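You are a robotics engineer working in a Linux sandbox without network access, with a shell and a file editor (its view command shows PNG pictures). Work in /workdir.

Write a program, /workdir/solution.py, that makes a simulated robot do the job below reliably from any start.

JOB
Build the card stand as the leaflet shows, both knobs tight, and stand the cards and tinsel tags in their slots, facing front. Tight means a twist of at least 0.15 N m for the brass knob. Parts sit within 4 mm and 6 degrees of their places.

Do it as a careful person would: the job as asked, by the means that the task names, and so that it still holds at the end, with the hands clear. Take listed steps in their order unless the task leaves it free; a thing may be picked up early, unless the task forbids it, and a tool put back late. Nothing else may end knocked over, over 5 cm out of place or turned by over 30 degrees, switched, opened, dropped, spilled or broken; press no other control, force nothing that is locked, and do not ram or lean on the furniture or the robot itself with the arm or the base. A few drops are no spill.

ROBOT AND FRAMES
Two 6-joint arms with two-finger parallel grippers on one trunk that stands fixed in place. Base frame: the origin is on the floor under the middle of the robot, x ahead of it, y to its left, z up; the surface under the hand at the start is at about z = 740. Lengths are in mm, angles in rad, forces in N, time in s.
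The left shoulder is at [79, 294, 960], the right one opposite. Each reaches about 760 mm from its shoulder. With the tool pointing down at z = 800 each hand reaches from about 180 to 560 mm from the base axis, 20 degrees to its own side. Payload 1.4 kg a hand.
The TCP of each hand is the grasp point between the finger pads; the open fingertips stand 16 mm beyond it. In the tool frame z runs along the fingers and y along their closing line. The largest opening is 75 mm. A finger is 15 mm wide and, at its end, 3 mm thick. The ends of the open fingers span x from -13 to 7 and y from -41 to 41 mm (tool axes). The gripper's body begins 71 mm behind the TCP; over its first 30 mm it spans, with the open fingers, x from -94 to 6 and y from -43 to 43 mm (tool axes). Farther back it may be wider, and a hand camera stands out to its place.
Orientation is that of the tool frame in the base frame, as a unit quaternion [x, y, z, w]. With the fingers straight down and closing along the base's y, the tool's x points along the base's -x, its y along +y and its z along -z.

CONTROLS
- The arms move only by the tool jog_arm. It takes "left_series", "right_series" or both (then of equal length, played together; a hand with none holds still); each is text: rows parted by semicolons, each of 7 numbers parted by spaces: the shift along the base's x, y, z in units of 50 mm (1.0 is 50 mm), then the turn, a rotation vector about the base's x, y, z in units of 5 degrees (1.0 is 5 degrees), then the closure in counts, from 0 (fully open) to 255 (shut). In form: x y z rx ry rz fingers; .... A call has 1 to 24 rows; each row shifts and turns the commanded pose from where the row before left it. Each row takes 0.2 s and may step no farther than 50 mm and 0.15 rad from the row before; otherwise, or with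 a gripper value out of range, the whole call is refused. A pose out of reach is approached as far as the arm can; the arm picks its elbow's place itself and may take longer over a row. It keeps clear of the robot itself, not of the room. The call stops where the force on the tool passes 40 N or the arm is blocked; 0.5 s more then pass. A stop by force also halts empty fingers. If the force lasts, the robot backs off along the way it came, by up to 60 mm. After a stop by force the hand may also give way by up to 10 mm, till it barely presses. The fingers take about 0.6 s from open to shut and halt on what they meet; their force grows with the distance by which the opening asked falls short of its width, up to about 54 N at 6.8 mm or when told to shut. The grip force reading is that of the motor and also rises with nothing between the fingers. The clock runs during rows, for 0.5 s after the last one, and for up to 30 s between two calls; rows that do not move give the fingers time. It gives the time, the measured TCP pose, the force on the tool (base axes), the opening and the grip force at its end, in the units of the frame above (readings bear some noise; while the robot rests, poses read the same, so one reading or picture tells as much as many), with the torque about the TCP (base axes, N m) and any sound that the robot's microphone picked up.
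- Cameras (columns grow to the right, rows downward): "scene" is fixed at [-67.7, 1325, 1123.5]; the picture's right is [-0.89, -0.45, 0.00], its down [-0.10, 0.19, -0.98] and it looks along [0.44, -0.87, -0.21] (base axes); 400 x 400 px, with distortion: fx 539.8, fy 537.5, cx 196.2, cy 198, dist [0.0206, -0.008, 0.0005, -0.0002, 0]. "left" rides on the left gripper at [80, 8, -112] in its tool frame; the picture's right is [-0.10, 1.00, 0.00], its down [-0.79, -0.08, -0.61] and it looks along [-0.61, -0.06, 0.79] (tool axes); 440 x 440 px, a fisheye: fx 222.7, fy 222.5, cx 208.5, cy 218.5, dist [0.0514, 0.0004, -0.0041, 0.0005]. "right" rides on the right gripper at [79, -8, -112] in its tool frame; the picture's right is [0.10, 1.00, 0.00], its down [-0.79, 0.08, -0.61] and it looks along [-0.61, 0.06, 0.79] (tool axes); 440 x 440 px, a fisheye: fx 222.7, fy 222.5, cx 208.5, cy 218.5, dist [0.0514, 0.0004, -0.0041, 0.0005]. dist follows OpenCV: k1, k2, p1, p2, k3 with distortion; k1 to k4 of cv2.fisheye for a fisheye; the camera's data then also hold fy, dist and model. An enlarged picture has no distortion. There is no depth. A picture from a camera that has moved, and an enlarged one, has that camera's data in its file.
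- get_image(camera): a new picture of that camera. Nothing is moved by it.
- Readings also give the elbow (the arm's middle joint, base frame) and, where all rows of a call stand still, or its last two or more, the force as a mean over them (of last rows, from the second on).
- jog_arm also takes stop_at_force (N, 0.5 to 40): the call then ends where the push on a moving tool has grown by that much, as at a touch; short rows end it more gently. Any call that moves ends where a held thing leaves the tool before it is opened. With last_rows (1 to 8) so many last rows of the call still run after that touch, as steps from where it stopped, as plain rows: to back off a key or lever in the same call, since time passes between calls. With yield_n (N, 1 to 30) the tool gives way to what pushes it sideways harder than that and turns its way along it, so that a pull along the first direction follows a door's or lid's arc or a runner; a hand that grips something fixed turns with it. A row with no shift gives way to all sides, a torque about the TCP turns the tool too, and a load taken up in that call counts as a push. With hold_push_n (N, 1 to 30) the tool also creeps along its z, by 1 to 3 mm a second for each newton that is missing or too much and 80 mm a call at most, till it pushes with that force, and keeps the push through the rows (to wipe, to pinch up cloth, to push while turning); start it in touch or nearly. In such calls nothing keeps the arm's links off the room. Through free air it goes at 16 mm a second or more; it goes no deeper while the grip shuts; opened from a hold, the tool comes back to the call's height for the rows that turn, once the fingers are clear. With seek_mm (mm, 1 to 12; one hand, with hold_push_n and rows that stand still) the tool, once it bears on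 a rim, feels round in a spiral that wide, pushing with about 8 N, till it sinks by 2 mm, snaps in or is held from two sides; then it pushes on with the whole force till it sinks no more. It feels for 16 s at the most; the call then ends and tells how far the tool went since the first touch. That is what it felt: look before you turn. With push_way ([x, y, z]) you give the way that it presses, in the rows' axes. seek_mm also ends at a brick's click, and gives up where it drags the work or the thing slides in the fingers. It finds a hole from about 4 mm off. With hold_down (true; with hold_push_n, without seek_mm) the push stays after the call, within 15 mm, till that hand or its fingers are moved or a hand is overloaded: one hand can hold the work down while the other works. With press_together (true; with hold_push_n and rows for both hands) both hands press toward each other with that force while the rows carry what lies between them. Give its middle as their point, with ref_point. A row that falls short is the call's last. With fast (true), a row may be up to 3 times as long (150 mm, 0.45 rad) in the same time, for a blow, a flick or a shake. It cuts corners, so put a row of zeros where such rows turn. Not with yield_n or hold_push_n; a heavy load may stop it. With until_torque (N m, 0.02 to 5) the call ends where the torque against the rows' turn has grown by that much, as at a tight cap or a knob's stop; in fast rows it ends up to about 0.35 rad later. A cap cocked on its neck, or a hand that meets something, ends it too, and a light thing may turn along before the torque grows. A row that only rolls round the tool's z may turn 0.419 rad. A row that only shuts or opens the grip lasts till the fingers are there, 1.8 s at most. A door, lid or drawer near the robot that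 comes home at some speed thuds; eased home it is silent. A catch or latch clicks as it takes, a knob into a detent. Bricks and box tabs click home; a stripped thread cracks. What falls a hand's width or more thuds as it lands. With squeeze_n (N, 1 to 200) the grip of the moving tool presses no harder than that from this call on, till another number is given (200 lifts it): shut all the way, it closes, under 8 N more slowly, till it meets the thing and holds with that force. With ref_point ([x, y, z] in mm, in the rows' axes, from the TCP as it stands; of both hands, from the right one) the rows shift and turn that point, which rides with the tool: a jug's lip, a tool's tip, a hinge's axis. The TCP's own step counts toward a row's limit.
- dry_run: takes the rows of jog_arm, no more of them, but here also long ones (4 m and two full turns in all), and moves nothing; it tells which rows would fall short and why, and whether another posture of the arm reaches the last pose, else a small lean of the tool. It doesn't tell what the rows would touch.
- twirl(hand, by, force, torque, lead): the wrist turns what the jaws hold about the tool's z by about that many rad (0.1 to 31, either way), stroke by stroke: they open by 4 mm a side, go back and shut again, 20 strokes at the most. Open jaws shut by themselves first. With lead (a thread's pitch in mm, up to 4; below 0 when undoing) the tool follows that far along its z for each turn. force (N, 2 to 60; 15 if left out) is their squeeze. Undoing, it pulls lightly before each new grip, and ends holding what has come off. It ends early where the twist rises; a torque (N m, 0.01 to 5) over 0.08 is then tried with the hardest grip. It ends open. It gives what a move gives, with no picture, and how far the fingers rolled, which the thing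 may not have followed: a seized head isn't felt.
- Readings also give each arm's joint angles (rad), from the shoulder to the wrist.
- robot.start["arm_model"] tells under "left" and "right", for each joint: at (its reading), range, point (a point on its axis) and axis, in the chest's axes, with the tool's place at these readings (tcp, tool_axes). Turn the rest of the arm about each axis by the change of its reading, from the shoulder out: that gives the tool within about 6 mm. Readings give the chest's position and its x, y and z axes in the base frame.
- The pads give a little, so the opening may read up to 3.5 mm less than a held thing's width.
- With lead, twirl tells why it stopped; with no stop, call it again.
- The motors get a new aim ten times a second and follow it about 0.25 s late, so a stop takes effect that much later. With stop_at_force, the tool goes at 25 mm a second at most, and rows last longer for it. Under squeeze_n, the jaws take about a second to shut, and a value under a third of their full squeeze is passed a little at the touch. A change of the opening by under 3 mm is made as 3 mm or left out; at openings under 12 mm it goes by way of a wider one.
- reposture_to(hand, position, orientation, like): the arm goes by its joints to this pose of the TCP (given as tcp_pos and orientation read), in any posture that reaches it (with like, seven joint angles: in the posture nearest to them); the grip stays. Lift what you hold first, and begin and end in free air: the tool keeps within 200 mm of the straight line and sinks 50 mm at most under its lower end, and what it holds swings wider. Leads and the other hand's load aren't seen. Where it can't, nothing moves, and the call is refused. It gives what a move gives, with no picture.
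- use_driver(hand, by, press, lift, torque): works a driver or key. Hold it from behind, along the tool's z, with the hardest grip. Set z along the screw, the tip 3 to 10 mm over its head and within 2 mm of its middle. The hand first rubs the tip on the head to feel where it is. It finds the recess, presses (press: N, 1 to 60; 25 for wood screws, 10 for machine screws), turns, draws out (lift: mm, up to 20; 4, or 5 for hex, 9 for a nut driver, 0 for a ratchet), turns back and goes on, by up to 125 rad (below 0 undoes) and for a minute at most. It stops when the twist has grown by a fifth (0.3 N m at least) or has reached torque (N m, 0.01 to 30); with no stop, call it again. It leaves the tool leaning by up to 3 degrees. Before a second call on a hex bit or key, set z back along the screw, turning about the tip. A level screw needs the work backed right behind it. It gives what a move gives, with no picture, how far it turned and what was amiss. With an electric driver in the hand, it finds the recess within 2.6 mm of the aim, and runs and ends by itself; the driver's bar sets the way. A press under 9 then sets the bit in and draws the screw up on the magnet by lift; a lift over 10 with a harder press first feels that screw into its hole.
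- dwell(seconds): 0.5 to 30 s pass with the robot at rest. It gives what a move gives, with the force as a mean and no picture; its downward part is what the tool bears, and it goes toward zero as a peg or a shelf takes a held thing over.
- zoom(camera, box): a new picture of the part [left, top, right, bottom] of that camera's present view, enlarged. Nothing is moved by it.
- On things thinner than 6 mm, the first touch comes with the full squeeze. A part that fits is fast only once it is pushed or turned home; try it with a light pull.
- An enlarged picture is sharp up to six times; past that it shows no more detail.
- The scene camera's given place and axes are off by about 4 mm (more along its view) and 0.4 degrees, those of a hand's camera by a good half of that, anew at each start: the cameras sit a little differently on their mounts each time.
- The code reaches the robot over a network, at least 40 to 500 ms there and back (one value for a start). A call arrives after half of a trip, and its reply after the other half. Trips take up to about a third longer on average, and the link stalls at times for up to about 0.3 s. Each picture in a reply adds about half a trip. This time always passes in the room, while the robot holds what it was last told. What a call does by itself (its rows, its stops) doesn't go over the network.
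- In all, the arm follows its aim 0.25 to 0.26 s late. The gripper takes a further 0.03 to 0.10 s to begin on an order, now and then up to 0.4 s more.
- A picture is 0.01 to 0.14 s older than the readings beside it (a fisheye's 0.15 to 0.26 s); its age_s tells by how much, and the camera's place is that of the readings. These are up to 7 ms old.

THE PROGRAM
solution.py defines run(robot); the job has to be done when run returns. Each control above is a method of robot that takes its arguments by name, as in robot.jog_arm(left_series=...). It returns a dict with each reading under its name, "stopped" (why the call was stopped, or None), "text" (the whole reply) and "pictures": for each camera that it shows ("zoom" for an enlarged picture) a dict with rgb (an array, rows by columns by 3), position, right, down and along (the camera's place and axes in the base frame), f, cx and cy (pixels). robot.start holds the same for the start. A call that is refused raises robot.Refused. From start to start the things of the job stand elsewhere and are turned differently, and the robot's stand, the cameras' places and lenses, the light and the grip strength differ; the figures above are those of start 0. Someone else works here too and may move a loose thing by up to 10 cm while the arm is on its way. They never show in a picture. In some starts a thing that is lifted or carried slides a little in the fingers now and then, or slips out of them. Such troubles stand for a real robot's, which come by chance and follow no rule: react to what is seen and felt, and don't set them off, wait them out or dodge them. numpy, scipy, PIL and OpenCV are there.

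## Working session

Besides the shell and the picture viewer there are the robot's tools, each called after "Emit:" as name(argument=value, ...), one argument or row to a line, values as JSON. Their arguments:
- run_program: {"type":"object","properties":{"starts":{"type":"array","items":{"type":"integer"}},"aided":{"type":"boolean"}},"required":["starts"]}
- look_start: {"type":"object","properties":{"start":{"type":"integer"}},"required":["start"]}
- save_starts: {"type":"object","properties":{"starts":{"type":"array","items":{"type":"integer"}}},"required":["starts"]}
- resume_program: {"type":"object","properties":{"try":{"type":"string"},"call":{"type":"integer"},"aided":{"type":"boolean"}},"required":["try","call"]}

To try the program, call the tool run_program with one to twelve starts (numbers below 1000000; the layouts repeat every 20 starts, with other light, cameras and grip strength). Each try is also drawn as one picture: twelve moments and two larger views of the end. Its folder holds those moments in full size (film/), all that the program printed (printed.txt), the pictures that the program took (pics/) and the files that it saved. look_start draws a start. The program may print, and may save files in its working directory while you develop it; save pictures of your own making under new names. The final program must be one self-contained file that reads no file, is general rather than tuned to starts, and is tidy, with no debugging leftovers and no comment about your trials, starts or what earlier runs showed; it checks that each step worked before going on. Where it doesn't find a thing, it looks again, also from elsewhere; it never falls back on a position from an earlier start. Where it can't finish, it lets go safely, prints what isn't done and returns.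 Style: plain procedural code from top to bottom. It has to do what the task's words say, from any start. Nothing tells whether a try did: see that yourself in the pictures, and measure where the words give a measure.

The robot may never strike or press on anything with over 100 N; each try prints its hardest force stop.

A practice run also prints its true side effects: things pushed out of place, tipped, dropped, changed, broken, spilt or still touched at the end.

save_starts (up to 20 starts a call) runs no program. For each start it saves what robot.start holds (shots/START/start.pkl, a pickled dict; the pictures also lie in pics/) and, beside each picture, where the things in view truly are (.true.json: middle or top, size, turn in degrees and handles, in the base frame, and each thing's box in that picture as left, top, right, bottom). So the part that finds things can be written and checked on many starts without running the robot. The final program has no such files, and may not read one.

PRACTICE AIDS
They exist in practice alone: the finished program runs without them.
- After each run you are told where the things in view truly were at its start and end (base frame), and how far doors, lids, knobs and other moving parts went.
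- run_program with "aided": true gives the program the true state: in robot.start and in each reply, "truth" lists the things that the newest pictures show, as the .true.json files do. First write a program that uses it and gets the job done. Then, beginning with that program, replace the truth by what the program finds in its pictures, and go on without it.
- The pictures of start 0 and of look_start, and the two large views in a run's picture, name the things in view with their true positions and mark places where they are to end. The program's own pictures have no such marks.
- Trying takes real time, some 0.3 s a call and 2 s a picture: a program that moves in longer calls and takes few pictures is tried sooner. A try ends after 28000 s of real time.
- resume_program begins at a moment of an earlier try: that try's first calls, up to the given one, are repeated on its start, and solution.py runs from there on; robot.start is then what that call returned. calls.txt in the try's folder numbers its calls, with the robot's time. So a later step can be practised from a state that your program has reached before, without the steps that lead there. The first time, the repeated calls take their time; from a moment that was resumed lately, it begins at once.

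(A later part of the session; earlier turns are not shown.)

```bash
cd /workdir/dev && cat p5_motion.py && cat x1.py p9_run.py
```

```text
# ---------------------------------------------------------------- keeping clear

LEVERS = np.array([600, 600, 450, 280, 230, 130])      # about how far the hand goes for a rad of each joint


class Trouble(Exception):
    """A step did not work."""


def other(hand):
    return HANDS[hand == "left"]


def blocks_of(scene):
    """Six planes and eight corners for each block of these (model, pose)."""
    return np.concatenate([np.concatenate([m["blocks"][:, :6] @ inv(T), m["blocks"][:, 6:] @ T.T], 1) for m, T in scene])


def gap(a, b):
    """At least so far apart are two sets of blocks; below zero they overlap."""
    def outside(a, b):
        corners = b[:, 6:].transpose(1, 0, 2).reshape(-1, 4)
        return (a[:, :6].reshape(-1, 4) @ corners.T).reshape(len(a), 6, 8, len(b)).min(2).max(1)
    return np.maximum(outside(a, b), outside(b, a).T).min()


def placed(name):
    return MODELS[now.things[name].kind], pose_of(name)


def fixtures(skip=(), furniture=None):
    """The blocks of all that the hands do not hold."""
    names = [n for n, thing in now.things.items() if thing.kind and thing.parent not in HANDS and n not in skip]
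    return blocks_of([placed(n) for n in names] + (furniture or now.furniture))


def arm_blocks(hand):
    arm = now.arms[hand]
    return blocks_of(arm_links(hand, joints_now(hand), arm.opening) + ([placed(arm.held)] if arm.held else []))


def clearance(hand, q, opening, room, rival=None, load=None):
    """The gap between an arm, with a load (model, pose in the tool), and the room or the other arm."""
    links = arm_links(hand, q, opening)
    carried = [(load[0], links[0][1] @ load[1])] if load else []
    body = blocks_of(carried + links)
    least = gap(body[:-1], room)
    if rival is not None:
        least = min(least, 0.55 * (gap(body, rival) - 8))
    if load:
        least = min(least, gap(body[:len(load[0]["blocks"])], body[-3:]))
    return least


def load_of(hand):
    held = now.arms[hand].held
    return (MODELS[now.things[held].kind], now.things[held].pose) if held else None


def find_path(hand, goal, margins=(28, 16, 7, 7, 7), start=None, rival=None):
    """Joint positions that lead to the goal well clear of everything, or None. With a start and a rival's blocks,
    it is for the empty hand at a later time."""
    room, opening, load = fixtures(), 45, None
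    if start is None:
        start, rival, opening, load = joints_now(hand), arm_blocks(other(hand)), now.arms[hand].opening, load_of(hand)
    ends = [(q, clearance(hand, q, opening, room, rival, load)) for q in (start, goal)]
    if ends[1][1] < -3:
        return None

    def free(q, margin):
        need = min([margin] + [g - 2 + 0.005 * margin * np.linalg.norm((q - end) * LEVERS) for end, g in ends])
        return clearance(hand, q, opening, room, rival, load) > need

    def way_is_free(a, b, margin):
        count = int(np.linalg.norm((b - a) * LEVERS) / 14) + 2
        return all(free(a + (b - a) * k / count, margin) for k in sorted(range(1, count), key=lambda k: -(k & -k)))

    if way_is_free(start, goal, margins[0]):
        return [start, goal]
    tools = [arm_links(hand, q, opening)[0][1] for q in (start, goal)]
    for margin in margins:
        drawn = [joints_for(hand, shift(-x, 0, z) @ T @ shift(0, 0, -back))[0] for T in tools
                 for x, z, back in ((0, 35, 0), (15, 70, 0), (0, 120, 0), (40, 170, 0), (0, 0, 45), (0, 40, 80), (60, 60, 0))]
        for k in range(1600 // margin):
            between = start + (goal - start) * now.rng.choice([0, 1, now.rng.random()])
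            lifted = shift(*now.rng.normal((-20, 0, 90), 45)) @ arm_links(hand, between, opening)[0][1]
            aside = now.rng.normal(size=6) * 60 / LEVERS
            drawn.append((joints_for(hand, lifted)[0], between + aside * now.rng.uniform(0.4, 2),
                          between + (park_joints(hand) - between) * now.rng.uniform(0, 0.7) + aside)[k % 3])
        drawn = np.clip(drawn, JOINT_LOW + 0.08, JOINT_HIGH - 0.08)
        nodes, checked = np.array([start, goal] + [q for q in drawn if q[2] > 0.5 and free(q, margin)]), set()
        lengths = np.linalg.norm((nodes[:, None] - nodes) * LEVERS, axis=2)
        lengths = lengths + 50 + 0.002 * lengths ** 2
        for _ in range(400):
            total, before = dijkstra(lengths, indices=1, return_predecessors=True)
            if total[0] > 1e5:
                break
            route = [0]
            while route[-1] != 1:
                route.append(before[route[-1]])
            for i, j in zip(route, route[1:]):
                if (i, j) not in checked and not way_is_free(nodes[i], nodes[j], margin):
                    lengths[i, j] = lengths[j, i] = 1e6
                    break
                checked.add((i, j))
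            else:
                for k in range(len(route) - 2, 0, -1):
                    if way_is_free(nodes[route[k - 1]], nodes[route[k + 1]], margin):
                        del route[k]
                return nodes[route]
    return None


# ---------------------------------------------------------------- moving

DEAD_BAND = np.array([5, 10, 10, 7, 6, 6]) / 1000       # friction holds each joint within this of its aim
STIFFNESS = np.array([80, 80, 80, 5, 5, 5]) * 1000.0    # N mm a rad
BIG_JOINTS = np.array([1, 1, 1, 0, 0, 0])
UP = np.array([0, 0, 1.0])


def send(aims, **options):
    """Plays rows that lead to these aims ({hand: poses as they are read}). Tells why it was stopped."""
    steps = {hand: [(a, b[:3, 3] - a[:3, 3], rotvec(b[:3, :3] @ a[:3, :3].T)) for a, b in zip([now.arms[hand].aim] + poses, poses)]
             for hand, poses in aims.items()}
    parts = 1 + np.max([[int(max(np.linalg.norm(way) / 49, np.linalg.norm(turn) / 0.148)) for _, way, turn in each]
                        for each in steps.values()], axis=0)
    aims = {hand: [frame(rot_of(turn * k / n) @ T[:3, :3], T[:3, 3] + way * k / n)
                   for (T, way, turn), n in zip(steps[hand], parts) for k in range(1, n + 1)] for hand in aims}
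    for first in range(0, max(map(len, aims.values())), 24):
        series, before = {}, {hand: read_joints(hand) for hand in HANDS}
        for hand, poses in aims.items():
            arm, rows = now.arms[hand], []
            for T in poses[first:first + 24]:
                step = [*(T[:3, 3] - arm.aim[:3, 3]) / 50, *rotvec(T[:3, :3] @ arm.aim[:3, :3].T) / (5 * DEG)]
                rows.append(" ".join("%.5f" % v for v in step) + " %d" % round(255 * (1 - arm.opening / 75)))
                arm.aim = T
            series[hand + "_series"] = ";".join(rows)
        now.reply = now.robot.jog_arm(**series, **options)
        stopped = now.reply["stopped"] or "out of reach" in now.reply["text"] and "a pose is out of reach"
        for hand in aims:
            arm_moved(hand, np.abs(read_joints(hand) - before[hand]).sum())
            if stopped:
                now.arms[hand].aim = read_pose(hand)
        if stopped:
            return stopped
    return None


def readings_for(hand, q):
    """The joint readings at which the arm truly stands at these joint angles."""
    goal, guess = arm_links(hand, q, 0)[0][1], q - now.arms[hand].error[:6]
    T, slope = arm_truth(hand, guess)
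    weight = np.array([1, 1, 1, 200, 200, 200])
    J = slope[:, :6] * weight[:, None]
    return guess + np.linalg.solve(J.T @ J + 200 * np.eye(6), J.T @ (pose_step(inv(T) @ goal) * weight))


def aims_along(hand, path, pace=1.0):
    """Aims for rows along a path of joint angles, easing in and out."""
    sag = now.arms[hand].sag
    path = [arm_joints(hand, now.arms[hand].aim)[0]] + [readings_for(hand, q) - sag for q in path]
    fine = np.vstack([np.linspace(a, b, 2 + int(np.abs(b - a).max() / 0.05))[1:] for a, b in zip(path, path[1:])])
    fine = np.vstack([path[0], fine])
    poses = [arm_pose(hand, q) for q in fine]
    steps = np.array([pose_step(inv(a) @ b) for a, b in zip(poses, poses[1:])])
    rows = np.max([np.linalg.norm(steps[:, :3], axis=1) / 44, np.linalg.norm(steps[:, 3:], axis=1) / 0.135,
                   np.abs(np.diff(fine, axis=0)).max(1) / 0.2], axis=0)
    clock = np.concatenate([[0], np.cumsum(rows + 1e-6)]) / pace
    speeds = np.concatenate([[0.5], np.ones(max(0, int(clock[-1]))), [0.5, 0.2]])
    times = np.cumsum(speeds) / speeds.sum() * clock[-1]
    return [arm_pose(hand, [np.interp(t, clock, column) for column in fine.T]) for t in times]


def follow(hand, path, pace=1.0):
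    play(hand, aims_along(hand, path, pace))


def straight(hand, goal, start=None):
    """Joint angles along the straight way of the tool to a pose."""
    start = pose_of(hand) if start is None else start
    step = pose_step(inv(start) @ goal)
    count = 1 + int(max(np.linalg.norm(step[:3]) / 15, np.linalg.norm(step[3:]) / 0.1))
    return [joints_for(hand, start @ step_pose(step * k / count))[0] for k in range(1, count + 1)]


def park_joints(hand):
    return joints_for(hand, tool_pose((270, 440 * SIDE[hand], 1010), 15 * SIDE[hand], 20, 15 * SIDE[hand]))[0]


def park(hand):
    path = find_path(hand, park_joints(hand))
    if path is not None and np.abs(path[0] - path[-1]).max() > 0.1:
        follow(hand, path[1:])


def travel(hand, goal, alone=False):
    """Takes the arm to these joint angles; unless alone, the other arm moves aside if it is in the way."""
    cramped = not alone and gap(blocks_of(arm_links(hand, goal, 40)), arm_blocks(other(hand))) < 100
    path = None if cramped else find_path(hand, goal, (28, 16))
    if path is None:
        if not alone:
            park(other(hand))
        path = find_path(hand, goal)
    if path is None:
        raise Trouble("no free way for the %s arm" % hand)
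    follow(hand, path[1:])


def set_opening(hand, opening, **options):
    now.arms[hand].opening = float(np.clip(opening, 0, 75))
    send({hand: [now.arms[hand].aim]}, **options)


def give(hand, q, point, way, push=(0, 0, 0), twist=0.0):
    """The step of the joints' aims, mostly the soft wrist's, that shifts a point which rides on the tool
    this way, and also pushes there (N) and twists about the upright (N mm)."""
    _, points, axes = arm_chain(hand, q)
    J = np.cross(axes, point - points).T
    return (J.T @ (np.linalg.solve(J / STIFFNESS @ J.T, way) + push) + axes[:, 2] * twist) / STIFFNESS


def aim_at(hand, q, extra=0.0):
    return arm_pose(hand, readings_for(hand, q) - now.arms[hand].sag + extra)


def play(hand, aims, **options):
    stopped = send({hand: aims}, **options)
    if stopped:
        raise Trouble(stopped)


def miss(hand, goal, point):
    """The step from a pose that rides on the tool to where it is with the tool at its goal."""
    return pose_step(inv(pose_of(hand) @ point) @ goal @ point)


def settle(hand, goal, point, way, within, tries=3, lead_in=()):
    """Brings a pose that rides on the tool to rest where it is with the tool at its goal, ready to go on this way.
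    The big joints arrive going that way, which takes up their friction; the wrist is shaken free of its own."""
    arm, q = now.arms[hand], joints_for(hand, goal)[0]
    going = np.where(joints_for(hand, shift(*way) @ goal)[0] - q > -3e-4, 1, -1) * BIG_JOINTS
    unhindered = arm.sag - DEAD_BAND * (going - arm.going)
    arm.sag, arm.going = unhindered, going
    for attempt in range(tries):
        behind = -DEAD_BAND * going
        far = np.linalg.norm(miss(hand, goal, point)[:3]) > 10
        aims = aims_along(hand, list(lead_in) + [q + 3 * behind], 0.5)[:-1] if far else [aim_at(hand, q, 3 * behind)]
        for back, shake in zip((3, 2.2, 1.6, 1.1, 0.7, 0.4, 0.2, 0, 0), (25, -22, 19, -16, 13, -10, 8, -6, 0)):
            aims.append(aim_at(hand, q, back * behind + shake * (1 - BIG_JOINTS) / 1000))
        play(hand, aims)
        lead_in, off = (), miss(hand, goal, point)
        gain = 0.95 if np.linalg.norm(off[:3]) > 2.5 else 0.5
        arm.sag = np.clip(arm.sag + gain * (joints_now(hand) - q), -0.05, 0.05)
        say("     settle", pretty(off), arm.sag * 1000)
        if np.all(np.abs(off[:3]) < within) and np.linalg.norm(off[3:]) < 0.8 * DEG * max(1, within[0] / 2):
            return
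        if attempt and np.linalg.norm(off[:3]) > 7:
            arm.sag = unhindered
            return


def creep(hand, path, extras):
    """Goes on slowly from where the arm has settled, taking up the friction of each big joint that turns back."""
    arm, aims, turned_at = now.arms[hand], [], path[0]
    for q, extra in zip(path, extras):
        going = np.where((q - turned_at) * arm.going < -0.002, -arm.going, arm.going)
        turned_at = np.where((q - turned_at) * going > 0, q, turned_at)
        arm.sag, arm.going = arm.sag - DEAD_BAND * (going - arm.going), going
        aims.append(aim_at(hand, q, extra))
    play(hand, aims)
_insert=insert
def insert(hand, step):
    if step.name=="post 0":
        recheck = come_over(hand, step); rng=np.random.default_rng(1); now.trial=1
        for k in range(7):
            step.aside=shift(*rng.normal(size=2)*1.2,0)
            down=stand_in(hand,step,recheck); say("TRIAL",k,step.aside[:2,3],down)
            lower(hand, step, end_heights(step).min(), step.depth + 12, 12, (2, 2), period=4); loosen(step.name, play_of(step.name)/4)
        now.trial=0
    _insert(hand, step)

def experiment():
    lay_out(); survey()
    home = pose_of("rack"); y=pose_of("base")[1,3]
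    assert try_to(draw_base, "base")
    steps=leaflet_steps()
    for st in steps[0 if y>60 else 5:10]:
        if not try_to(do_step, st.name, st): return
    if y<=60: return
    checkpoint("rack")
    assert try_to(slide_rack, "rack", shift(min(0, 245 - home[0, 3]), 0, 0) @ home)
    for st in steps[10:]: try_to(do_step, st.name, st)
    try_to(slide_rack, "rack", home)


def run(robot):
    begin(robot)
    lay_out()
    survey()
    for step in leaflet_steps():
        do_step(step)
```

```bash
cd /workdir/dev && cat p3_models.py && cat dg.sh
```

```text
# ---------------------------------------------------------------- the parts
# A part's model has x through its thickness, y along its length and z up from its foot.

WOOD, PINE, TRAY, DARK, WHITE = (160, 128, 85), (230, 200, 125), (178, 130, 78), (70, 55, 35), (235, 232, 195)
RED, GREEN, BLUE, BRASS, BLACK = (155, 55, 48), (70, 128, 80), (59, 78, 108), (130, 90, 22), (55, 55, 48)
CARD_THICK = 2.8


def slot_marks(top, length, middles, colour):
    return [box(around(0, 3.4), around(y, length), (top, top + 0.05), colour, "mark") for y in middles]


def base_model():
    pieces = [box((-85, 85), (-170, 170), (0, 22), PINE), box((-85.05, -85), (-70, 70), (4, 18), (210, 90, 75), "mark")]
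    for s in (-1, 1):
        pieces += [box(around(65, 32), around(s * 148, 32), (22, 56), PINE),
                   box(around(65, 14.8), around(s * 148, 14.8), (56, 56.05), DARK, "mark"),
                   box((-78.8, 42.2), around(s * 118, 10.2), (22, 22.05), DARK, "mark")]
    return make_model(pieces)


def side_model():
    pieces, blocks = [], []
    for y, top in ((40, 40), (0, 78), (-40, 116)):
        pieces += [box((-4.5, 4.5), (y - 20, y + 20), (0, top - 8), WHITE)]
        pieces += [box((-4.5, 4.5), (y + s * 11.4, y + s * 20), (top - 8, top), WHITE) for s in (-1, 1)]
        blocks += [box((-4.5, 4.5), (y - 20, y + 20), (0, top), WHITE)]
    return make_model(pieces, blocks)


def rail_model(colour, length, middles):
    pieces = [box((-11, 11), (-165, 165), (6, 26), colour)]
    pieces += [box((-11, 11), ys, (0, 6), colour) for ys in ((-165, -123), (-113, 113), (123, 165))]
    return make_model(pieces + slot_marks(26, length, middles, np.multiply(colour, 0.45)),
                      [box((-11, 11), (-165, 165), (0, 26), colour)])


def bar_model():
    holes = [prism(disc(4.3, 8, y), 2, ends, (110, 110, 95), "mark") for y in (-148, 148) for ends in ((20, 20.05), (-0.05, 0))]
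    return make_model([box((-11, 11), (-165, 165), (0, 20), WHITE)] + slot_marks(20, 179, [0], (110, 110, 95)) + holes)


def post_model():
    return make_model([box((-7, 7), (-7, 7), (0, 170), (250, 210, 135)), prism(disc(3, 8), 2, (170, 197.5), (90, 70, 35), "shiny")])


def knob_model():
    rings = ((12.4, 0), (12.4, 16), (10.2, 20.3), (5.3, 23.3))
    return make_model([hull([(x, y, z) for r, z in rings for x, y in disc(r, 16)], BRASS, "shiny")],
                      [box((-12.5, 12.5), (-12.5, 12.5), (0, 24), BRASS)])


def card_model(width, height, colour):
    return make_model([box(around(0, CARD_THICK), around(0, width), (0, height), colour)])


def tag_model(colour):
    outline = [(s * y, z) for s in (-1, 1) for y, z in ((35.5, 0), (35.5, 83), (20, 99))]
    face = [(s * y, z) for s in (-1, 1) for y, z in ((33, 2.5), (33, 82), (19, 96.5))]
    front = -CARD_THICK / 2
    card, tinsel = prism(outline, 0, (front, -front), (200, 70, 45)), box((-9, 0), (-20, 20), (28, 68), GREEN)
    return make_model([card, prism(face, 0, (front - 0.05, front), colour, "mark")], [card, tinsel])


@lru_cache(maxsize=None)
def hand_model(opening):
    pieces = [box((-97, 8), (-43, 43), (-89, -68), BLACK, "rough"), box((-75, -14), (-31, 31), (-150, -89), BLACK, "rough"),
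              box((-14, 75), (-12, 12), (-133, -117), BLACK, "rough"), box((75, 104), (-21, 21), (-140, -117), BLACK, "rough")]
    sections = ((16, -7, 3), (-15, -33, 7), (-52, -90, 23), (-68, -97, 23))
    for s in (-1, 1):
        for pair in zip(sections, sections[1:]):
            pieces.append(hull([(x, s * (opening / 2 + y), z) for z, back, thick in pair
                                for x in (back, 7.5) for y in (0, thick)], BLACK, "rough"))
    return make_model(pieces, pieces[:3] + [box((72, 104), (-21, 21), (-140, -105), BLACK)] + pieces[4:])


WRIST = make_model([box((-42, 42), (-38, 38), (-36, 105), BLACK, "rough")])
FOREARM_LINK = make_model([box((-100, -20), (-40, 40), (-40, 200), WHITE, "rough"),
                           box((-90, 36), (-42, 42), (200, 281), BLACK, "rough")])
UPPER_LINK = make_model([box((-45, 45), (-50, 50), (-45, 305), WHITE, "rough")])
TABLE = make_model([box((-3000, 3000), (-3000, 3000), (TABLE_Z - 300, TABLE_Z), WOOD, "rough")])
TRUNK = make_model([box((-200, 165), (-410, 410), (772, 864), BLACK, "rough"), box((-200, 100), (-70, 70), (864, 1600), BLACK, "rough")]
                   + [box((15, 105), around(y, 90), (864, 950), BLACK, "rough") for y in (-300, 300)])
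LEAFLET = make_model([hull([(x, y, z) for y in (30, 560) for x, z in ((145, 0), (230, 320), (400, 0), (400, 320))], WHITE)])
TUB = make_model([box((160, 420), (-340, -108), (0, 120), WHITE)])
RACK = make_model([box((-35, 305), (-82, 168), (0, 20), TRAY)])
POST_TRAY = make_model([box((-41, 41), (-162, 106), (0, 9), TRAY)])

HOLDERS = ("base", "rack", "post tray")
BEAMS = ("red rail", "green rail", "blue rail", "bar")
MODELS = {"base": base_model(), "side": side_model(), "post": post_model(), "bar": bar_model(), "knob": knob_model(),
          "red rail": rail_model(RED, 73, (-118.5, -39.5, 39.5, 118.5)), "green rail": rail_model(GREEN, 73, (-79, 0, 79)),
          "blue rail": rail_model(BLUE, 141, (-75, 75)), "winter card": card_model(178, 127, (245, 250, 220)),
          "navy card": card_model(140, 108, (72, 82, 101)), "yellow card": card_model(140, 108, (260, 248, 185)),
          "green tag": tag_model((56, 115, 55)), "white tag": tag_model((185, 165, 135)),
          "rack": RACK, "post tray": POST_TRAY}
#!/bin/bash
# dg.sh RUN from to [all]
f=$(ls -d /workdir/runs/$1*)/say.txt
if [ -z "$4" ]; then awk -v a=$2 -v b=$3 '$1>=a && $1<=b' $f | grep -v "^ *[0-9]* *[lrs] [a-z]\|settle" | sed 's/  */ /g; s/\[ /[/g; s/ real=.*//' | cut -c1-150
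else awk -v a=$2 -v b=$3 '$1>=a && $1<=b' $f | sed 's/  */ /g; s/\[ /[/g; s/ real=.*//; s/\(settle \[[^]]*\]\).*/\1/' | cut -c1-150; fi
```

```bash
cd /workdir/dev && ./dg.sh 027_start5 153 304 | grep -v "doubt" | cut -c1-110 | head -90
```

```text
 153 seated? blue rail [-0.3 1.4 -0.6 | -0.0 -0.3 0.1] [-0.6 -0.7]
 153 == do_step post 0 t=376
 156 close_on right post 0 pad [0. 7. 110.] z [0. -1. -0.]
 160 hand_over right
 165 close_on left post 0 pad [0. 0. 150.] z [0.3 -0. -1. ]
 184 glide [-5.3 4.5 27.6 | -8.1 -7.5 0.4] [30.5 28.5] [0.1, 0.9, 2.5]
 185 glide [-8.0 10.1 25.2 | -7.9 -7.9 0.9] [28.1 26.2] [4.3, -2.7, 1.7]
 186 glide [-7.6 7.6 17.2 | -0.4 0.2 -0.3] [17.3 17.2] [-4.2, 0.6, -1.6]
 186 TRIAL 0 [0.4 1. ] True
 187 glide [5.2 -1.4 43.1 | -0.4 -0.5 -0.4] [43.1 43. ] [-4.4, 0.4, -3.6]
 194 glide [-3.4 2.0 28.9 | -8.0 -7.9 0.6] [31.8 29.8] [1.4, 0.0, 6.0]
 195 glide [-6.3 10.7 26.1 | -7.5 -8.2 0.9] [28.9 27.1] [4.3, -1.0, 1.0]
 196 glide [-6.9 7.6 18.3 | -0.0 -0.0 -0.4] [18.3 18.3] [-7.1, 1.2, -2.7]
 196 TRIAL 1 [0.4 -1.6] True
 197 glide [4.0 -1.2 43.4 | -0.1 -0.3 -0.3] [43.4 43.4] [1.5, 0.0, -0.3]
 201 glide [-3.6 4.5 27.9 | -7.9 -7.7 0.5] [30.7 28.8] [0.5, 1.2, 4.8]
 202 glide [-6.9 10.8 26.5 | -7.8 -8.0 1.0] [29.4 27.5] [4.2, -1.8, 1.2]
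 203 glide [-7.5 11.4 26.5 | -7.8 -8.1 1.0] [29.4 27.5] [5.1, -2.9, 2.1]
 204 glide [-9.1 12.5 26.3 | -7.6 -7.9 0.9] [29.1 27.2] [2.8, -3.9, 1.6]
 204 TRIAL 2 [1.1 0.5] False
 205 glide [8.4 2.5 43.9 | -0.5 -0.9 0.1] [43.9 43.8] [-4.3, 0.9, -2.3]
 210 glide [-6.5 4.1 28.1 | -8.0 -7.6 0.7] [31. 29.] [1.3, 0.5, 3.7]
 211 glide [-6.8 11.1 26.7 | -7.7 -8.4 0.8] [29.6 27.7] [3.8, -0.8, 0.9]
 212 glide [-7.3 11.8 26.8 | -7.7 -8.4 0.8] [29.7 27.8] [4.4, -2.0, 1.4]
 213 glide [-9.5 12.8 26.4 | -7.4 -8.1 0.7] [29.2 27.4] [4.1, -2.2, 1.0]
 213 TRIAL 3 [-0.6 0.7] False
 214 glide [3.7 3.8 42.7 | -0.4 -0.5 0.2] [42.7 42.6] [-3.6, 1.1, -1.9]
 219 glide [-3.5 3.6 28.8 | -8.1 -7.8 0.3] [31.7 29.8] [0.7, -0.1, 0.8]
 220 glide [-6.7 10.6 26.5 | -7.8 -8.2 1.0] [29.4 27.5] [3.4, -1.7, 0.7]
 221 glide [-7.1 8.2 18.7 | -0.2 -0.1 -0.4] [18.8 18.7] [-3.9, 0.5, -1.8]
 221 TRIAL 4 [0.4 0.4] True
 222 glide [6.9 -0.1 44.3 | -0.1 -0.8 -0.3] [44.3 44.3] [-5.5, 0.9, -3.0]
 225 slid post 0
 227 glide [-5.1 4.3 25.7 | -8.1 -7.7 0.6] [28.6 26.7] [1.3, -0.2, 2.0]
 228 glide [-5.1 4.1 25.2 | -8.0 -7.7 0.6] [28.1 26.1] [1.1, 0.8, 3.7]
 229 glide [-5.5 9.9 23.4 | -7.9 -8.4 1.1] [26.3 24.4] [3.5, -1.9, 1.4]
 230 glide [-6.4 11.0 24.0 | -7.9 -8.4 1.0] [26.9 25. ] [2.3, -1.8, -0.2]
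 231 glide [-9.5 11.9 24.3 | -7.6 -7.8 1.1] [27.1 25.3] [4.0, -1.7, 0.4]
 231 TRIAL 5 [0. 0.7] False
 232 glide [7.8 2.4 43.7 | -0.4 -0.7 0.5] [43.7 43.6] [-4.6, 0.4, -2.4]
 236 glide [-4.9 3.6 27.0 | -7.8 -7.8 0.6] [29.8 27.9] [-0.5, 0.1, 0.3]
 237 glide [-4.7 3.6 25.4 | -7.8 -7.6 0.6] [28.2 26.3] [0.4, 0.0, 3.4]
 238 glide [-5.8 10.0 23.8 | -7.6 -8.4 0.9] [26.7 24.8] [3.4, -1.0, 0.5]
 239 glide [-7.0 11.3 23.9 | -7.5 -8.2 0.9] [26.7 24.9] [2.3, -1.6, -0.3]
 240 glide [-9.6 11.8 25.0 | -7.3 -7.8 0.9] [27.8 26. ] [6.0, -2.8, 0.1]
 240 TRIAL 6 [-0.9 -0.2] False
 241 glide [6.6 1.8 43.8 | -0.3 -0.9 0.2] [43.9 43.8] [-3.2, 0.2, -2.1]
 241 == insert left post 0 t=614
 255 glide [-3.8 3.3 28.1 | -8.0 -8.1 0.6] [31. 29.] [-0.2, 1.0, 3.1]
 256 glide [-7.7 10.4 25.4 | -7.8 -8.2 0.9] [28.3 26.4] [3.9, -0.8, 1.1]
 257 glide [-8.2 7.7 18.9 | -0.1 -0.0 -0.2] [19. 18.9] [-3.6, 0.5, -1.7]
 258 glide [-0.3 -0.0 0.6 | -0.2 0.1 -0.1] [0.6 0.6] [0.0, -0.1, 0.6]
 260 seated? post 0 [0.3 -0.9 0.5 | -0.3 -0.3 -0.1] [0.5 0.5]
 264 seated? post 0 [0.0 -0.7 -0.0 | -0.9 0.3 -0.1] [0.1 -0.1]
 264 == do_step post 1 t=663
 267 close_on right post 1 pad [0. 7. 110.] z [0. -1. -0.]
 271 hand_over right
 275 close_on left post 1 pad [0. 0. 150.] z [0.7 -0. -0.7]
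 280 == insert left post 1 t=708
 295 glide [-4.1 2.7 28.5 | -8.0 -8.1 0.6] [31.5 29.5] [-1.0, 0.8, 2.4]
 296 glide [-6.3 8.8 26.2 | -7.8 -8.4 0.5] [29.1 27.2] [3.5, -2.9, 0.5]
 297 glide [-5.9 10.4 18.5 | 0.4 -0.4 0.2] [18.4 18.5] [-3.9, 3.8, -1.7]
 298 glide [1.6 2.2 0.6 | 0.2 -0.3 0.2] [0.6 0.6] [1.4, -2.5, 4.2]
 300 seated? post 1 [0.2 2.2 0.7 | 0.2 -0.1 0.2] [0.6 0.7]
 304 seated? post 1 [0.3 2.3 0.4 | -0.1 0.3 0.2] [0.4 0.4]
 304 == do_step bar t=764
 304 refind bar
```

```bash
cd /workdir/dev && ./dg.sh 027_start5 333 633 | grep -v "doubt" | cut -c1-100 | awk '/circle/{n++; if(n%6==0 || n>50&&n<75) print; next} {print}' | head -90
```

```text
 333 seated? bar [0.1 2.9 1.1 | 0.2 -0.8 0.4] [0.6 1.6]
 333 == do_step knob 0 t=837
 335 close_on left knob 0 pad [0. 0. 14.5] z [0. -0.5 -0.9]
 353 glide [2.1 0.4 5.8 | 0.2 -0.2 0.1] [5.8 5.9] [3.8, -0.2, 5.0]
 355 gap [1.5 146.4 6.3] ['m0.76 w13.5', 'm0.84 w40.6'] [1.4 3.1 -1. ]
 357 gap [-0.1 146.6 8.7] ['m0.82 w13.0', 'm0.66 w46.1'] [1.5 3.5 4.8]
 358 == on stud t=898
 358 range 55 -90 [0.5 0.1 -0.9]
 361 gap [1.3 147.9 6.1] ['m0.96 w18.2', 'm0.81 w42.5'] [0.9 2.2 -1.3]
 372 circle 55 [1.6 -1.7 3.8] ang 54.8 j6 0.03 -0.07 42.2 
 383 gap [-1.4 144.4 5.7] ['m0.91 w17.8', 'm0.71 w43.4'] [2.2 2.3 -1.5]
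 388 circle 55 [2. -1.3 4. ] ang 54.5 j6 0.07 -0.03 41.6 
 403 circle 55 [1.1 -0.4 5.5] ang 54.7 j6 0.04 -0.02 42.2 
 404 gap [-2.9 144.2 5.7] ['m0.98 w17.1', 'm0.74 w40.1'] [2.7 2.9 -3.3]
 418 circle 55 [0.3 -0.5 4.4] ang 54.8 j6 0.04 -0.06 42.2 
 425 gap [-0.3 149.4 0.2] ['m0.96 w12.9', 'm0.71 w42.2'] [1.7 0.9 -0.9]
 436 circle 55 [0.4 -1.3 2.1] ang 54.7 j6 0.05 -0.01 42.6 
 439 gap [0.5 150.7 -0.5] ['m0.90 w10.4', 'm0.76 w36.2'] [1.3 2.5 -2.5]
 447 circle -12 [-0.1 -0.2 1.9] ang -10.5 j6 -0.13 0.14 24.1 
 453 circle -30 [-3. -0.6 2. ] ang -28.4 j6 -0.15 0.25 23.8 
 456 == do_step knob 1 t=1195
 458 close_on right knob 1 pad [0. 0. 14.5] z [0. -0.5 -0.9]
 472 glide [0.5 0.7 9.7 | 0.5 -0.4 0.1] [9.6 9.8] [0.9, 0.3, 0.7]
 474 gap [0.4 -145.4 8.6] ['m0.82 w11.3', 'm0.64 w31.5'] [1.6 -0.8 -0.8]
 477 gap [0. -147. 13.7] ['m0.97 w13.0', 'm0.72 w30.9'] [2.7 -1.2 -0.5]
 483 glide [-1.2 -0.6 7.7 | -0.2 0.0 -0.3] [7.7 7.6] [4.6, 1.2, 1.7]
 485 gap [-1.8 -148.2 6.1] ['m0.93 w13.0', 'm0.71 w34.2'] [1.9 -0.6 -0.5]
 488 gap [-2.7 -145.8 6.7] ['m1.00 w12.2', 'm0.71 w32.8'] [0.7 -1. 1.1]
 489 == on stud t=1276
 489 range 40 -80 [0.3 0.4 -0.9]
 492 gap [-1.1 -148.6 6. ] ['m0.93 w11.6', 'm0.67 w29.9'] [2.1 -1.6 -0.6]
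 498 circle 40 [3.2 -0.7 5.3] ang 39.5 j6 -0.04 -0.06 41.6 
 507 circle -80 [-3.4 -1. -0.8] ang -79.0 j6 0.11 0.05 24.4 
 509 circle 40 [4.3 -0.4 7.9] ang 39.4 j6 -0.05 -0.03 42.2 
 513 circle -80 [0.2 -2. 5.6] ang -79.3 j6 0.10 0.06 24.8 
 515 circle 40 [4.6 -0.8 5.5] ang 39.4 j6 -0.04 -0.08 42.6 
 516 gap [-0.6 -147.4 4.8] ['m0.97 w13.2', 'm0.66 w30.9'] [1.8 -1.8 -0.9]
 519 circle -80 [-0.5 -3.2 1.1] ang -79.2 j6 0.12 0.07 24.4 
 521 circle 40 [4.9 -0.7 4.8] ang 39.4 j6 -0.04 -0.08 42.2 
 525 circle -80 [-1.7 -1.5 0. ] ang -79.2 j6 0.10 0.07 24.4 
 527 circle 40 [3.4 -0.2 6.5] ang 39.5 j6 -0.05 -0.03 42.2 
 530 circle -80 [-1.2 -0.8 0.9] ang -79.4 j6 0.07 0.04 24.8 
 532 circle 40 [4.2 -1.9 6.3] ang 39.1 j6 -0.07 -0.07 42.6 
 535 circle -80 [-1.3 -1.7 0.9] ang -79.1 j6 0.11 0.06 24.1 
 537 circle 40 [4.2 -2.5 7.5] ang 39.2 j6 -0.05 -0.03 42.2 
 538 gap [-0.5 -148.5 3.3] ['m1.00 w16.0', 'm0.73 w29.0'] [2. -1.2 -1.1]
 541 circle -80 [-3.3 -1.2 0.9] ang -79.2 j6 0.07 0.08 24.4 
 543 circle 40 [4. -2.9 5.8] ang 39.0 j6 -0.06 -0.05 42.6 
 547 circle -80 [-1.8 -0.9 1.7] ang -79.5 j6 0.05 0.08 24.4 
 549 circle 40 [2.6 -1.1 8.3] ang 39.2 j6 -0.07 -0.06 42.2 
 553 circle -80 [-1.4 -1.9 3.1] ang -79.2 j6 0.09 0.07 24.1 
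 555 circle 40 [5.3 0.3 6.5] ang 39.5 j6 -0.04 -0.01 42.2 
 559 circle -80 [-2. -0.3 -0.1] ang -79.5 j6 0.05 0.06 24.8 
 561 circle 40 [3.9 -0.4 4.5] ang 39.3 j6 -0.05 -0.08 42.6 
 562 gap [-1.5 -146. 2.3] ['m0.96 w17.4', 'm0.67 w26.5'] [2.4 -0.8 -1.2]
 565 circle -80 [-2.7 -0.2 0. ] ang -79.2 j6 0.07 0.09 24.4 
 567 circle 40 [3.8 -0.8 6.1] ang 39.3 j6 -0.06 -0.07 42.2 
 570 circle -80 [-1.8 -1.3 3.4] ang -79.2 j6 0.09 0.06 24.1 
 572 circle 40 [3.2 -1.8 3. ] ang 39.2 j6 -0.06 -0.05 42.2 
 584 circle 40 [3.3 -1.4 1.8] ang 39.4 j6 -0.05 -0.07 42.2 
 585 gap [-1.4 -147.6 0.8] ['m1.00 w14.9', 'm0.70 w25.8'] [2.3 -1.1 -1.4]
 600 circle 40 [4. -0. 5.] ang 39.4 j6 -0.06 -0.03 42.2 
 607 gap [-0.7 -147.2 0.5] ['m0.98 w11.6', 'm0.70 w26.3'] [1.6 -1.5 -1. ]
 616 gap [-0.6 -146. 0.8] ['m0.96 w9.6', 'm0.69 w26.4'] [1.3 -1.4 -1.3]
 618 circle 0 [6.3 1.1 9.8] ang -1.0 j6 -0.08 -0.06 42.2 
 626 circle -18 [-0.7 -1.1 2.4] ang -16.4 j6 0.14 0.24 24.1 
 633 == rack t=1684
 633 == do_step winter card t=1684
```

```bash
cd /workdir/dev && ./dg.sh 027_start5 428 455 | grep circle | cut -c1-90; ./dg.sh 027_start5 608 632 | grep circle | cut -c1-90; ls ../runs/027_start5 | head -20; tail -5 ../runs/027_start5/printed.txt
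```

```text
 429 circle -90 [0.6 1.9 0.4] ang -89.4 j6 -0.10 0.07 24.4 
 431 circle 55 [2.6 -1.8 4.6] ang 54.7 j6 0.04 -0.04 42.2 
 434 circle -90 [-0.1 0.7 -0.7] ang -89.4 j6 -0.10 0.04 24.4 
 436 circle 55 [0.4 -1.3 2.1] ang 54.7 j6 0.05 -0.01 42.6 
 438 circle -90 [-1.5 1.5 1.3] ang -88.5 j6 -0.17 0.24 24.8 
 441 circle 0 [1.4 -1. 4.5] ang -0.3 j6 0.02 -0.07 42.6 
 444 circle -3 [0.1 0.9 2.3] ang -1.0 j6 -0.16 0.26 24.1 
 445 circle -6 [0. 0.4 2.3] ang -4.0 j6 -0.17 0.21 24.4 
 446 circle -9 [0.2 0.5 2.2] ang -7.4 j6 -0.13 0.19 24.4 
 447 circle -12 [-0.1 -0.2 1.9] ang -10.5 j6 -0.13 0.14 24.1 
 448 circle -15 [-0.2 -0.3 2. ] ang -13.4 j6 -0.13 0.16 24.1 
 449 circle -18 [-0.2 -0.6 1.8] ang -16.5 j6 -0.14 0.23 24.1 
 450 circle -21 [0.3 -0.9 2. ] ang -19.4 j6 -0.16 0.21 23.8 
 451 circle -24 [0.3 -0.9 1.9] ang -21.8 j6 -0.20 0.23 23.8 
 452 circle -27 [0.1 -0.7 1.9] ang -25.2 j6 -0.16 0.29 23.8 
 453 circle -30 [-3. -0.6 2. ] ang -28.4 j6 -0.15 0.25 23.8 
 610 circle -80 [-2.7 -1.5 1.4] ang -78.7 j6 0.13 0.19 24.4 
 612 circle 40 [3.6 -2. 6.7] ang 39.5 j6 -0.03 -0.03 42.2 
 615 circle -80 [-2.3 -1.8 2.1] ang -79.0 j6 0.11 0.21 24.4 
 618 circle 0 [6.3 1.1 9.8] ang -1.0 j6 -0.08 -0.06 42.2 
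 621 circle -3 [0.1 -0.3 2. ] ang -1.9 j6 0.10 0.24 23.8 
 622 circle -6 [0.2 -0.2 2.3] ang -4.2 j6 0.15 0.29 23.8 
 623 circle -9 [-0.4 -0.6 2.5] ang -7.4 j6 0.14 0.29 24.1 
 624 circle -12 [-0.2 -0.8 2.3] ang -10.1 j6 0.17 0.31 24.1 
 625 circle -15 [-0.2 -0.9 2.2] ang -13.5 j6 0.14 0.29 24.1 
 626 circle -18 [-0.7 -1.1 2.4] ang -16.4 j6 0.14 0.24 24.1 
 627 circle -21 [-0.8 -1.2 2.1] ang -19.6 j6 0.13 0.23 24.4 
 628 circle -24 [-0.8 -1. 2.1] ang -22.6 j6 0.13 0.24 24.4 
 629 circle -27 [-1.2 -1.2 2.1] ang -25.5 j6 0.13 0.27 24.4 
 630 circle -30 [-0.9 -1.1 2.7] ang -28.8 j6 0.11 0.17 24.1 
calls.txt
film
film.png
log.pkl
look_0002.pkl
look_0004.pkl
look_0006.pkl
look_0008.pkl
look_0010.pkl
look_0017.pkl
look_0018.pkl
look_0026.pkl
look_0027.pkl
look_0028.pkl
look_0031.pkl
look_0032.pkl
look_0036.pkl
look_0037.pkl
look_0041.pkl
look_0044.pkl
tag 0: the tag 0 does not sit right
tag 3: the tag 3 does not sit right
tag 5: the tag 5 does not sit right
tag 1: the tag 1 does not go in
tag 2: the tag 2 does not sit right
```

```bash
cd /workdir/dev && ./dg.sh 027_start2 20 260 | grep -v "doubt" | cut -c1-100 | sed 's/glide //' | head -64; grep -n "depth\|Step\|def leaflet_steps" -A0 p7_grips.py | head
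```

```text
 20 short {'left': array([1. , 2.5, -0. ]), 'right': array([0.9, -1. , 0. ])} 31.9
 21 short {'left': array([-11.4, -1.6, -0. ]), 'right': array([-11.9, 1.2, -0. ])} 31.9
 22 short {'left': array([-8.2, -0.7, -0. ]), 'right': array([-8.8, -0.2, -0. ])} 31.9
 23 short {'left': array([-4.8, 1.2, -0. ]), 'right': array([-3.8, 0.6, -0. ])} 31.9
 29 refind base
 31 refind post tray
 33 == do_step post 0 t=55
 36 close_on left post 0 pad [0. 7. 110.] z [0. -1. -0.3]
 55 [3.7 5.3 28.5 | -8.1 7.8 -0.5] [31.4 29.4] [0.2, 0.2, 1.1]
 56 [9.3 10.4 29.8 | -8.0 7.4 -0.1] [32.6 30.7] [-4.4, -0.3, 2.0]
 57 [10.1 11.2 29.6 | -7.8 7.2 0.0] [32.4 30.5] [-6.3, -0.2, 1.7]
 58 [21.7 32.8 33.2 | -5.9 5.4 3.2] [35.3 33.9] [-3.5, 1.0, 0.4]
 58 TRIAL 0 [0.4 1. ] False
 59 [7.3 2.7 48.9 | -0.6 -0.9 0.4] [49. 48.8] [-0.8, 1.3, -0.2]
 65 [6.7 0.8 30.3 | -8.3 7.4 -0.5] [33.2 31.2] [-2.3, 1.5, 1.3]
 66 [9.2 8.8 28.9 | -7.5 7.6 0.1] [31.7 29.8] [-6.2, 0.5, 0.9]
 67 [9.3 10.0 28.8 | -7.3 7.8 0.2] [31.5 29.7] [-4.9, 0.3, 1.1]
 68 [9.9 10.4 28.8 | -7.4 7.6 0.3] [31.5 29.7] [-6.9, -0.4, 0.1]
 68 TRIAL 1 [0.4 -1.6] False
 69 [9.1 -1.2 46.1 | -0.7 -0.8 0.4] [46.2 46. ] [1.7, 0.0, -1.4]
 75 [6.1 2.8 30.1 | -8.1 7.5 -0.6] [33. 31.] [0.2, 0.7, 1.9]
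 76 [9.3 9.4 26.9 | -7.7 7.8 0.0] [29.7 27.9] [-5.6, 0.2, 1.1]
 77 [9.0 6.1 19.4 | -0.3 -0.1 0.1] [19.4 19.4] [1.5, 0.5, 1.8]
 77 TRIAL 2 [1.1 0.5] True
 78 [2.4 -1.2 41.6 | 0.0 -0.2 -0.1] [41.6 41.6] [-0.3, 0.5, -3.1]
 80 slid post 0
 83 [4.4 -4.3 28.6 | 7.7 7.7 0.6] [29.6 31.4] [-1.3, 0.6, 1.6]
 84 [13.7 -19.7 30.2 | 6.0 6.7 -0.4] [31. 32.5] [-1.5, 1.1, 0.5]
 85 [19.7 -30.3 37.3 | 4.1 5.2 -1.1] [37.9 38.9] [-1.8, 3.0, -0.1]
 86 [24.0 -39.1 42.6 | 2.4 4.2 -1.9] [43.1 43.7] [-2.7, 1.4, -1.2]
 86 TRIAL 3 [-0.6 0.7] False
 87 [0.8 -5.0 37.8 | 0.0 0.3 -0.4] [37.8 37.8] [1.6, -1.6, 0.0]
 91 [4.5 -4.7 29.0 | 7.8 7.9 0.4] [30. 31.9] [-0.1, -0.7, 1.6]
 92 [9.3 -8.5 29.0 | 7.9 7.6 0.7] [30. 31.9] [-5.5, 3.9, 2.1]
 93 [9.6 -9.1 29.2 | 7.8 7.5 0.6] [30.1 32. ] [-5.8, 4.2, 1.9]
 94 [12.1 -10.3 29.4 | 7.4 7.2 0.8] [30.3 32.1] [-5.9, 4.5, 2.0]
 94 TRIAL 4 [0.4 0.4] False
 95 [4.5 -5.0 44.8 | -0.3 -0.6 -0.2] [44.8 44.7] [1.6, -1.1, -1.9]
 102 [2.7 -3.0 29.4 | 8.0 8.0 0.5] [30.3 32.3] [-0.6, 0.2, 1.5]
 103 [15.1 -21.6 36.9 | 5.6 6.0 -0.8] [37.6 39. ] [-2.3, 2.4, -0.2]
 104 [21.1 -31.3 44.4 | 3.8 4.5 -1.3] [44.9 45.9] [-2.2, 2.5, 1.1]
 105 [23.8 -38.8 48.0 | 2.4 3.8 -2.2] [48.4 49. ] [-3.0, 1.8, -0.8]
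 105 TRIAL 5 [0. 0.7] False
 106 [-4.6 -2.1 38.4 | 0.5 0.7 -0.6] [38.4 38.5] [1.8, -1.0, 0.2]
 113 [3.2 -4.8 29.1 | 7.9 7.8 0.5] [30.1 32. ] [-0.4, 0.2, 1.4]
 114 [13.6 -20.3 32.2 | 5.8 6.4 -0.4] [33. 34.4] [-2.7, 2.3, 0.7]
 115 [17.6 -29.0 36.7 | 4.2 5.4 -1.3] [37.3 38.3] [-1.5, 0.3, -0.1]
 116 [24.8 -40.2 46.7 | 2.3 3.6 -1.8] [47.2 47.7] [-2.2, 1.2, -0.5]
 116 TRIAL 6 [-0.9 -0.2] False
 117 [-5.0 -2.2 35.6 | 0.5 0.7 -0.4] [35.5 35.6] [0.9, -1.2, 0.5]
 117 == insert left post 0 t=248
 126 slid post 0
 129 [3.3 -3.9 27.6 | 8.1 8.2 0.4] [28.6 30.6] [0.8, 0.9, 1.7]
 130 [8.6 -8.1 28.0 | 7.9 7.7 0.7] [28.9 30.8] [-5.1, 3.9, 1.1]
 131 [9.0 -8.6 28.2 | 7.8 7.7 0.6] [29.1 31. ] [-4.5, 2.8, 1.5]
 132 [10.4 -9.9 28.7 | 7.6 7.3 0.6] [29.6 31.5] [-5.9, 5.3, 2.5]
 133 [2.4 -5.7 45.9 | -0.5 -0.7 -0.3] [46. 45.9] [1.2, 0.0, -2.4]
 136 [2.9 -3.9 27.3 | 8.0 7.9 0.5] [28.3 30.2] [0.6, 0.3, 1.9]
 137 [14.0 -17.6 29.3 | 6.4 6.4 -0.3] [30.1 31.7] [0.1, 1.0, -0.5]
 138 [18.2 -29.3 35.0 | 4.3 5.3 -1.2] [35.6 36.7] [-3.1, 3.4, 1.0]
 139 [23.9 -38.8 41.6 | 2.6 3.9 -2.0] [42.1 42.7] [-0.7, 0.7, -0.4]
 140 [-1.0 -4.2 34.4 | 0.5 0.6 -0.4] [34.4 34.5] [0.4, -1.2, -1.4]
 145 [3.3 -4.5 28.0 | 8.3 8.0 0.4] [29. 31.] [-0.4, 0.0, 1.5]
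 146 [8.3 -6.6 27.1 | 8.2 7.7 0.9] [28.1 30.1] [-5.7, 3.5, 1.9]
222:def make_step(name, supports, depth):
--
224:    return SimpleNamespace(name=name, supports=supports, depth=depth, aside=np.eye(4))
--
227:def leaflet_steps():
--
256:    return options(kind, seat_of(step), step.depth + 23, grips, hands, (-35, -70) if kind == "knob" else (), leeway=leeway)
```

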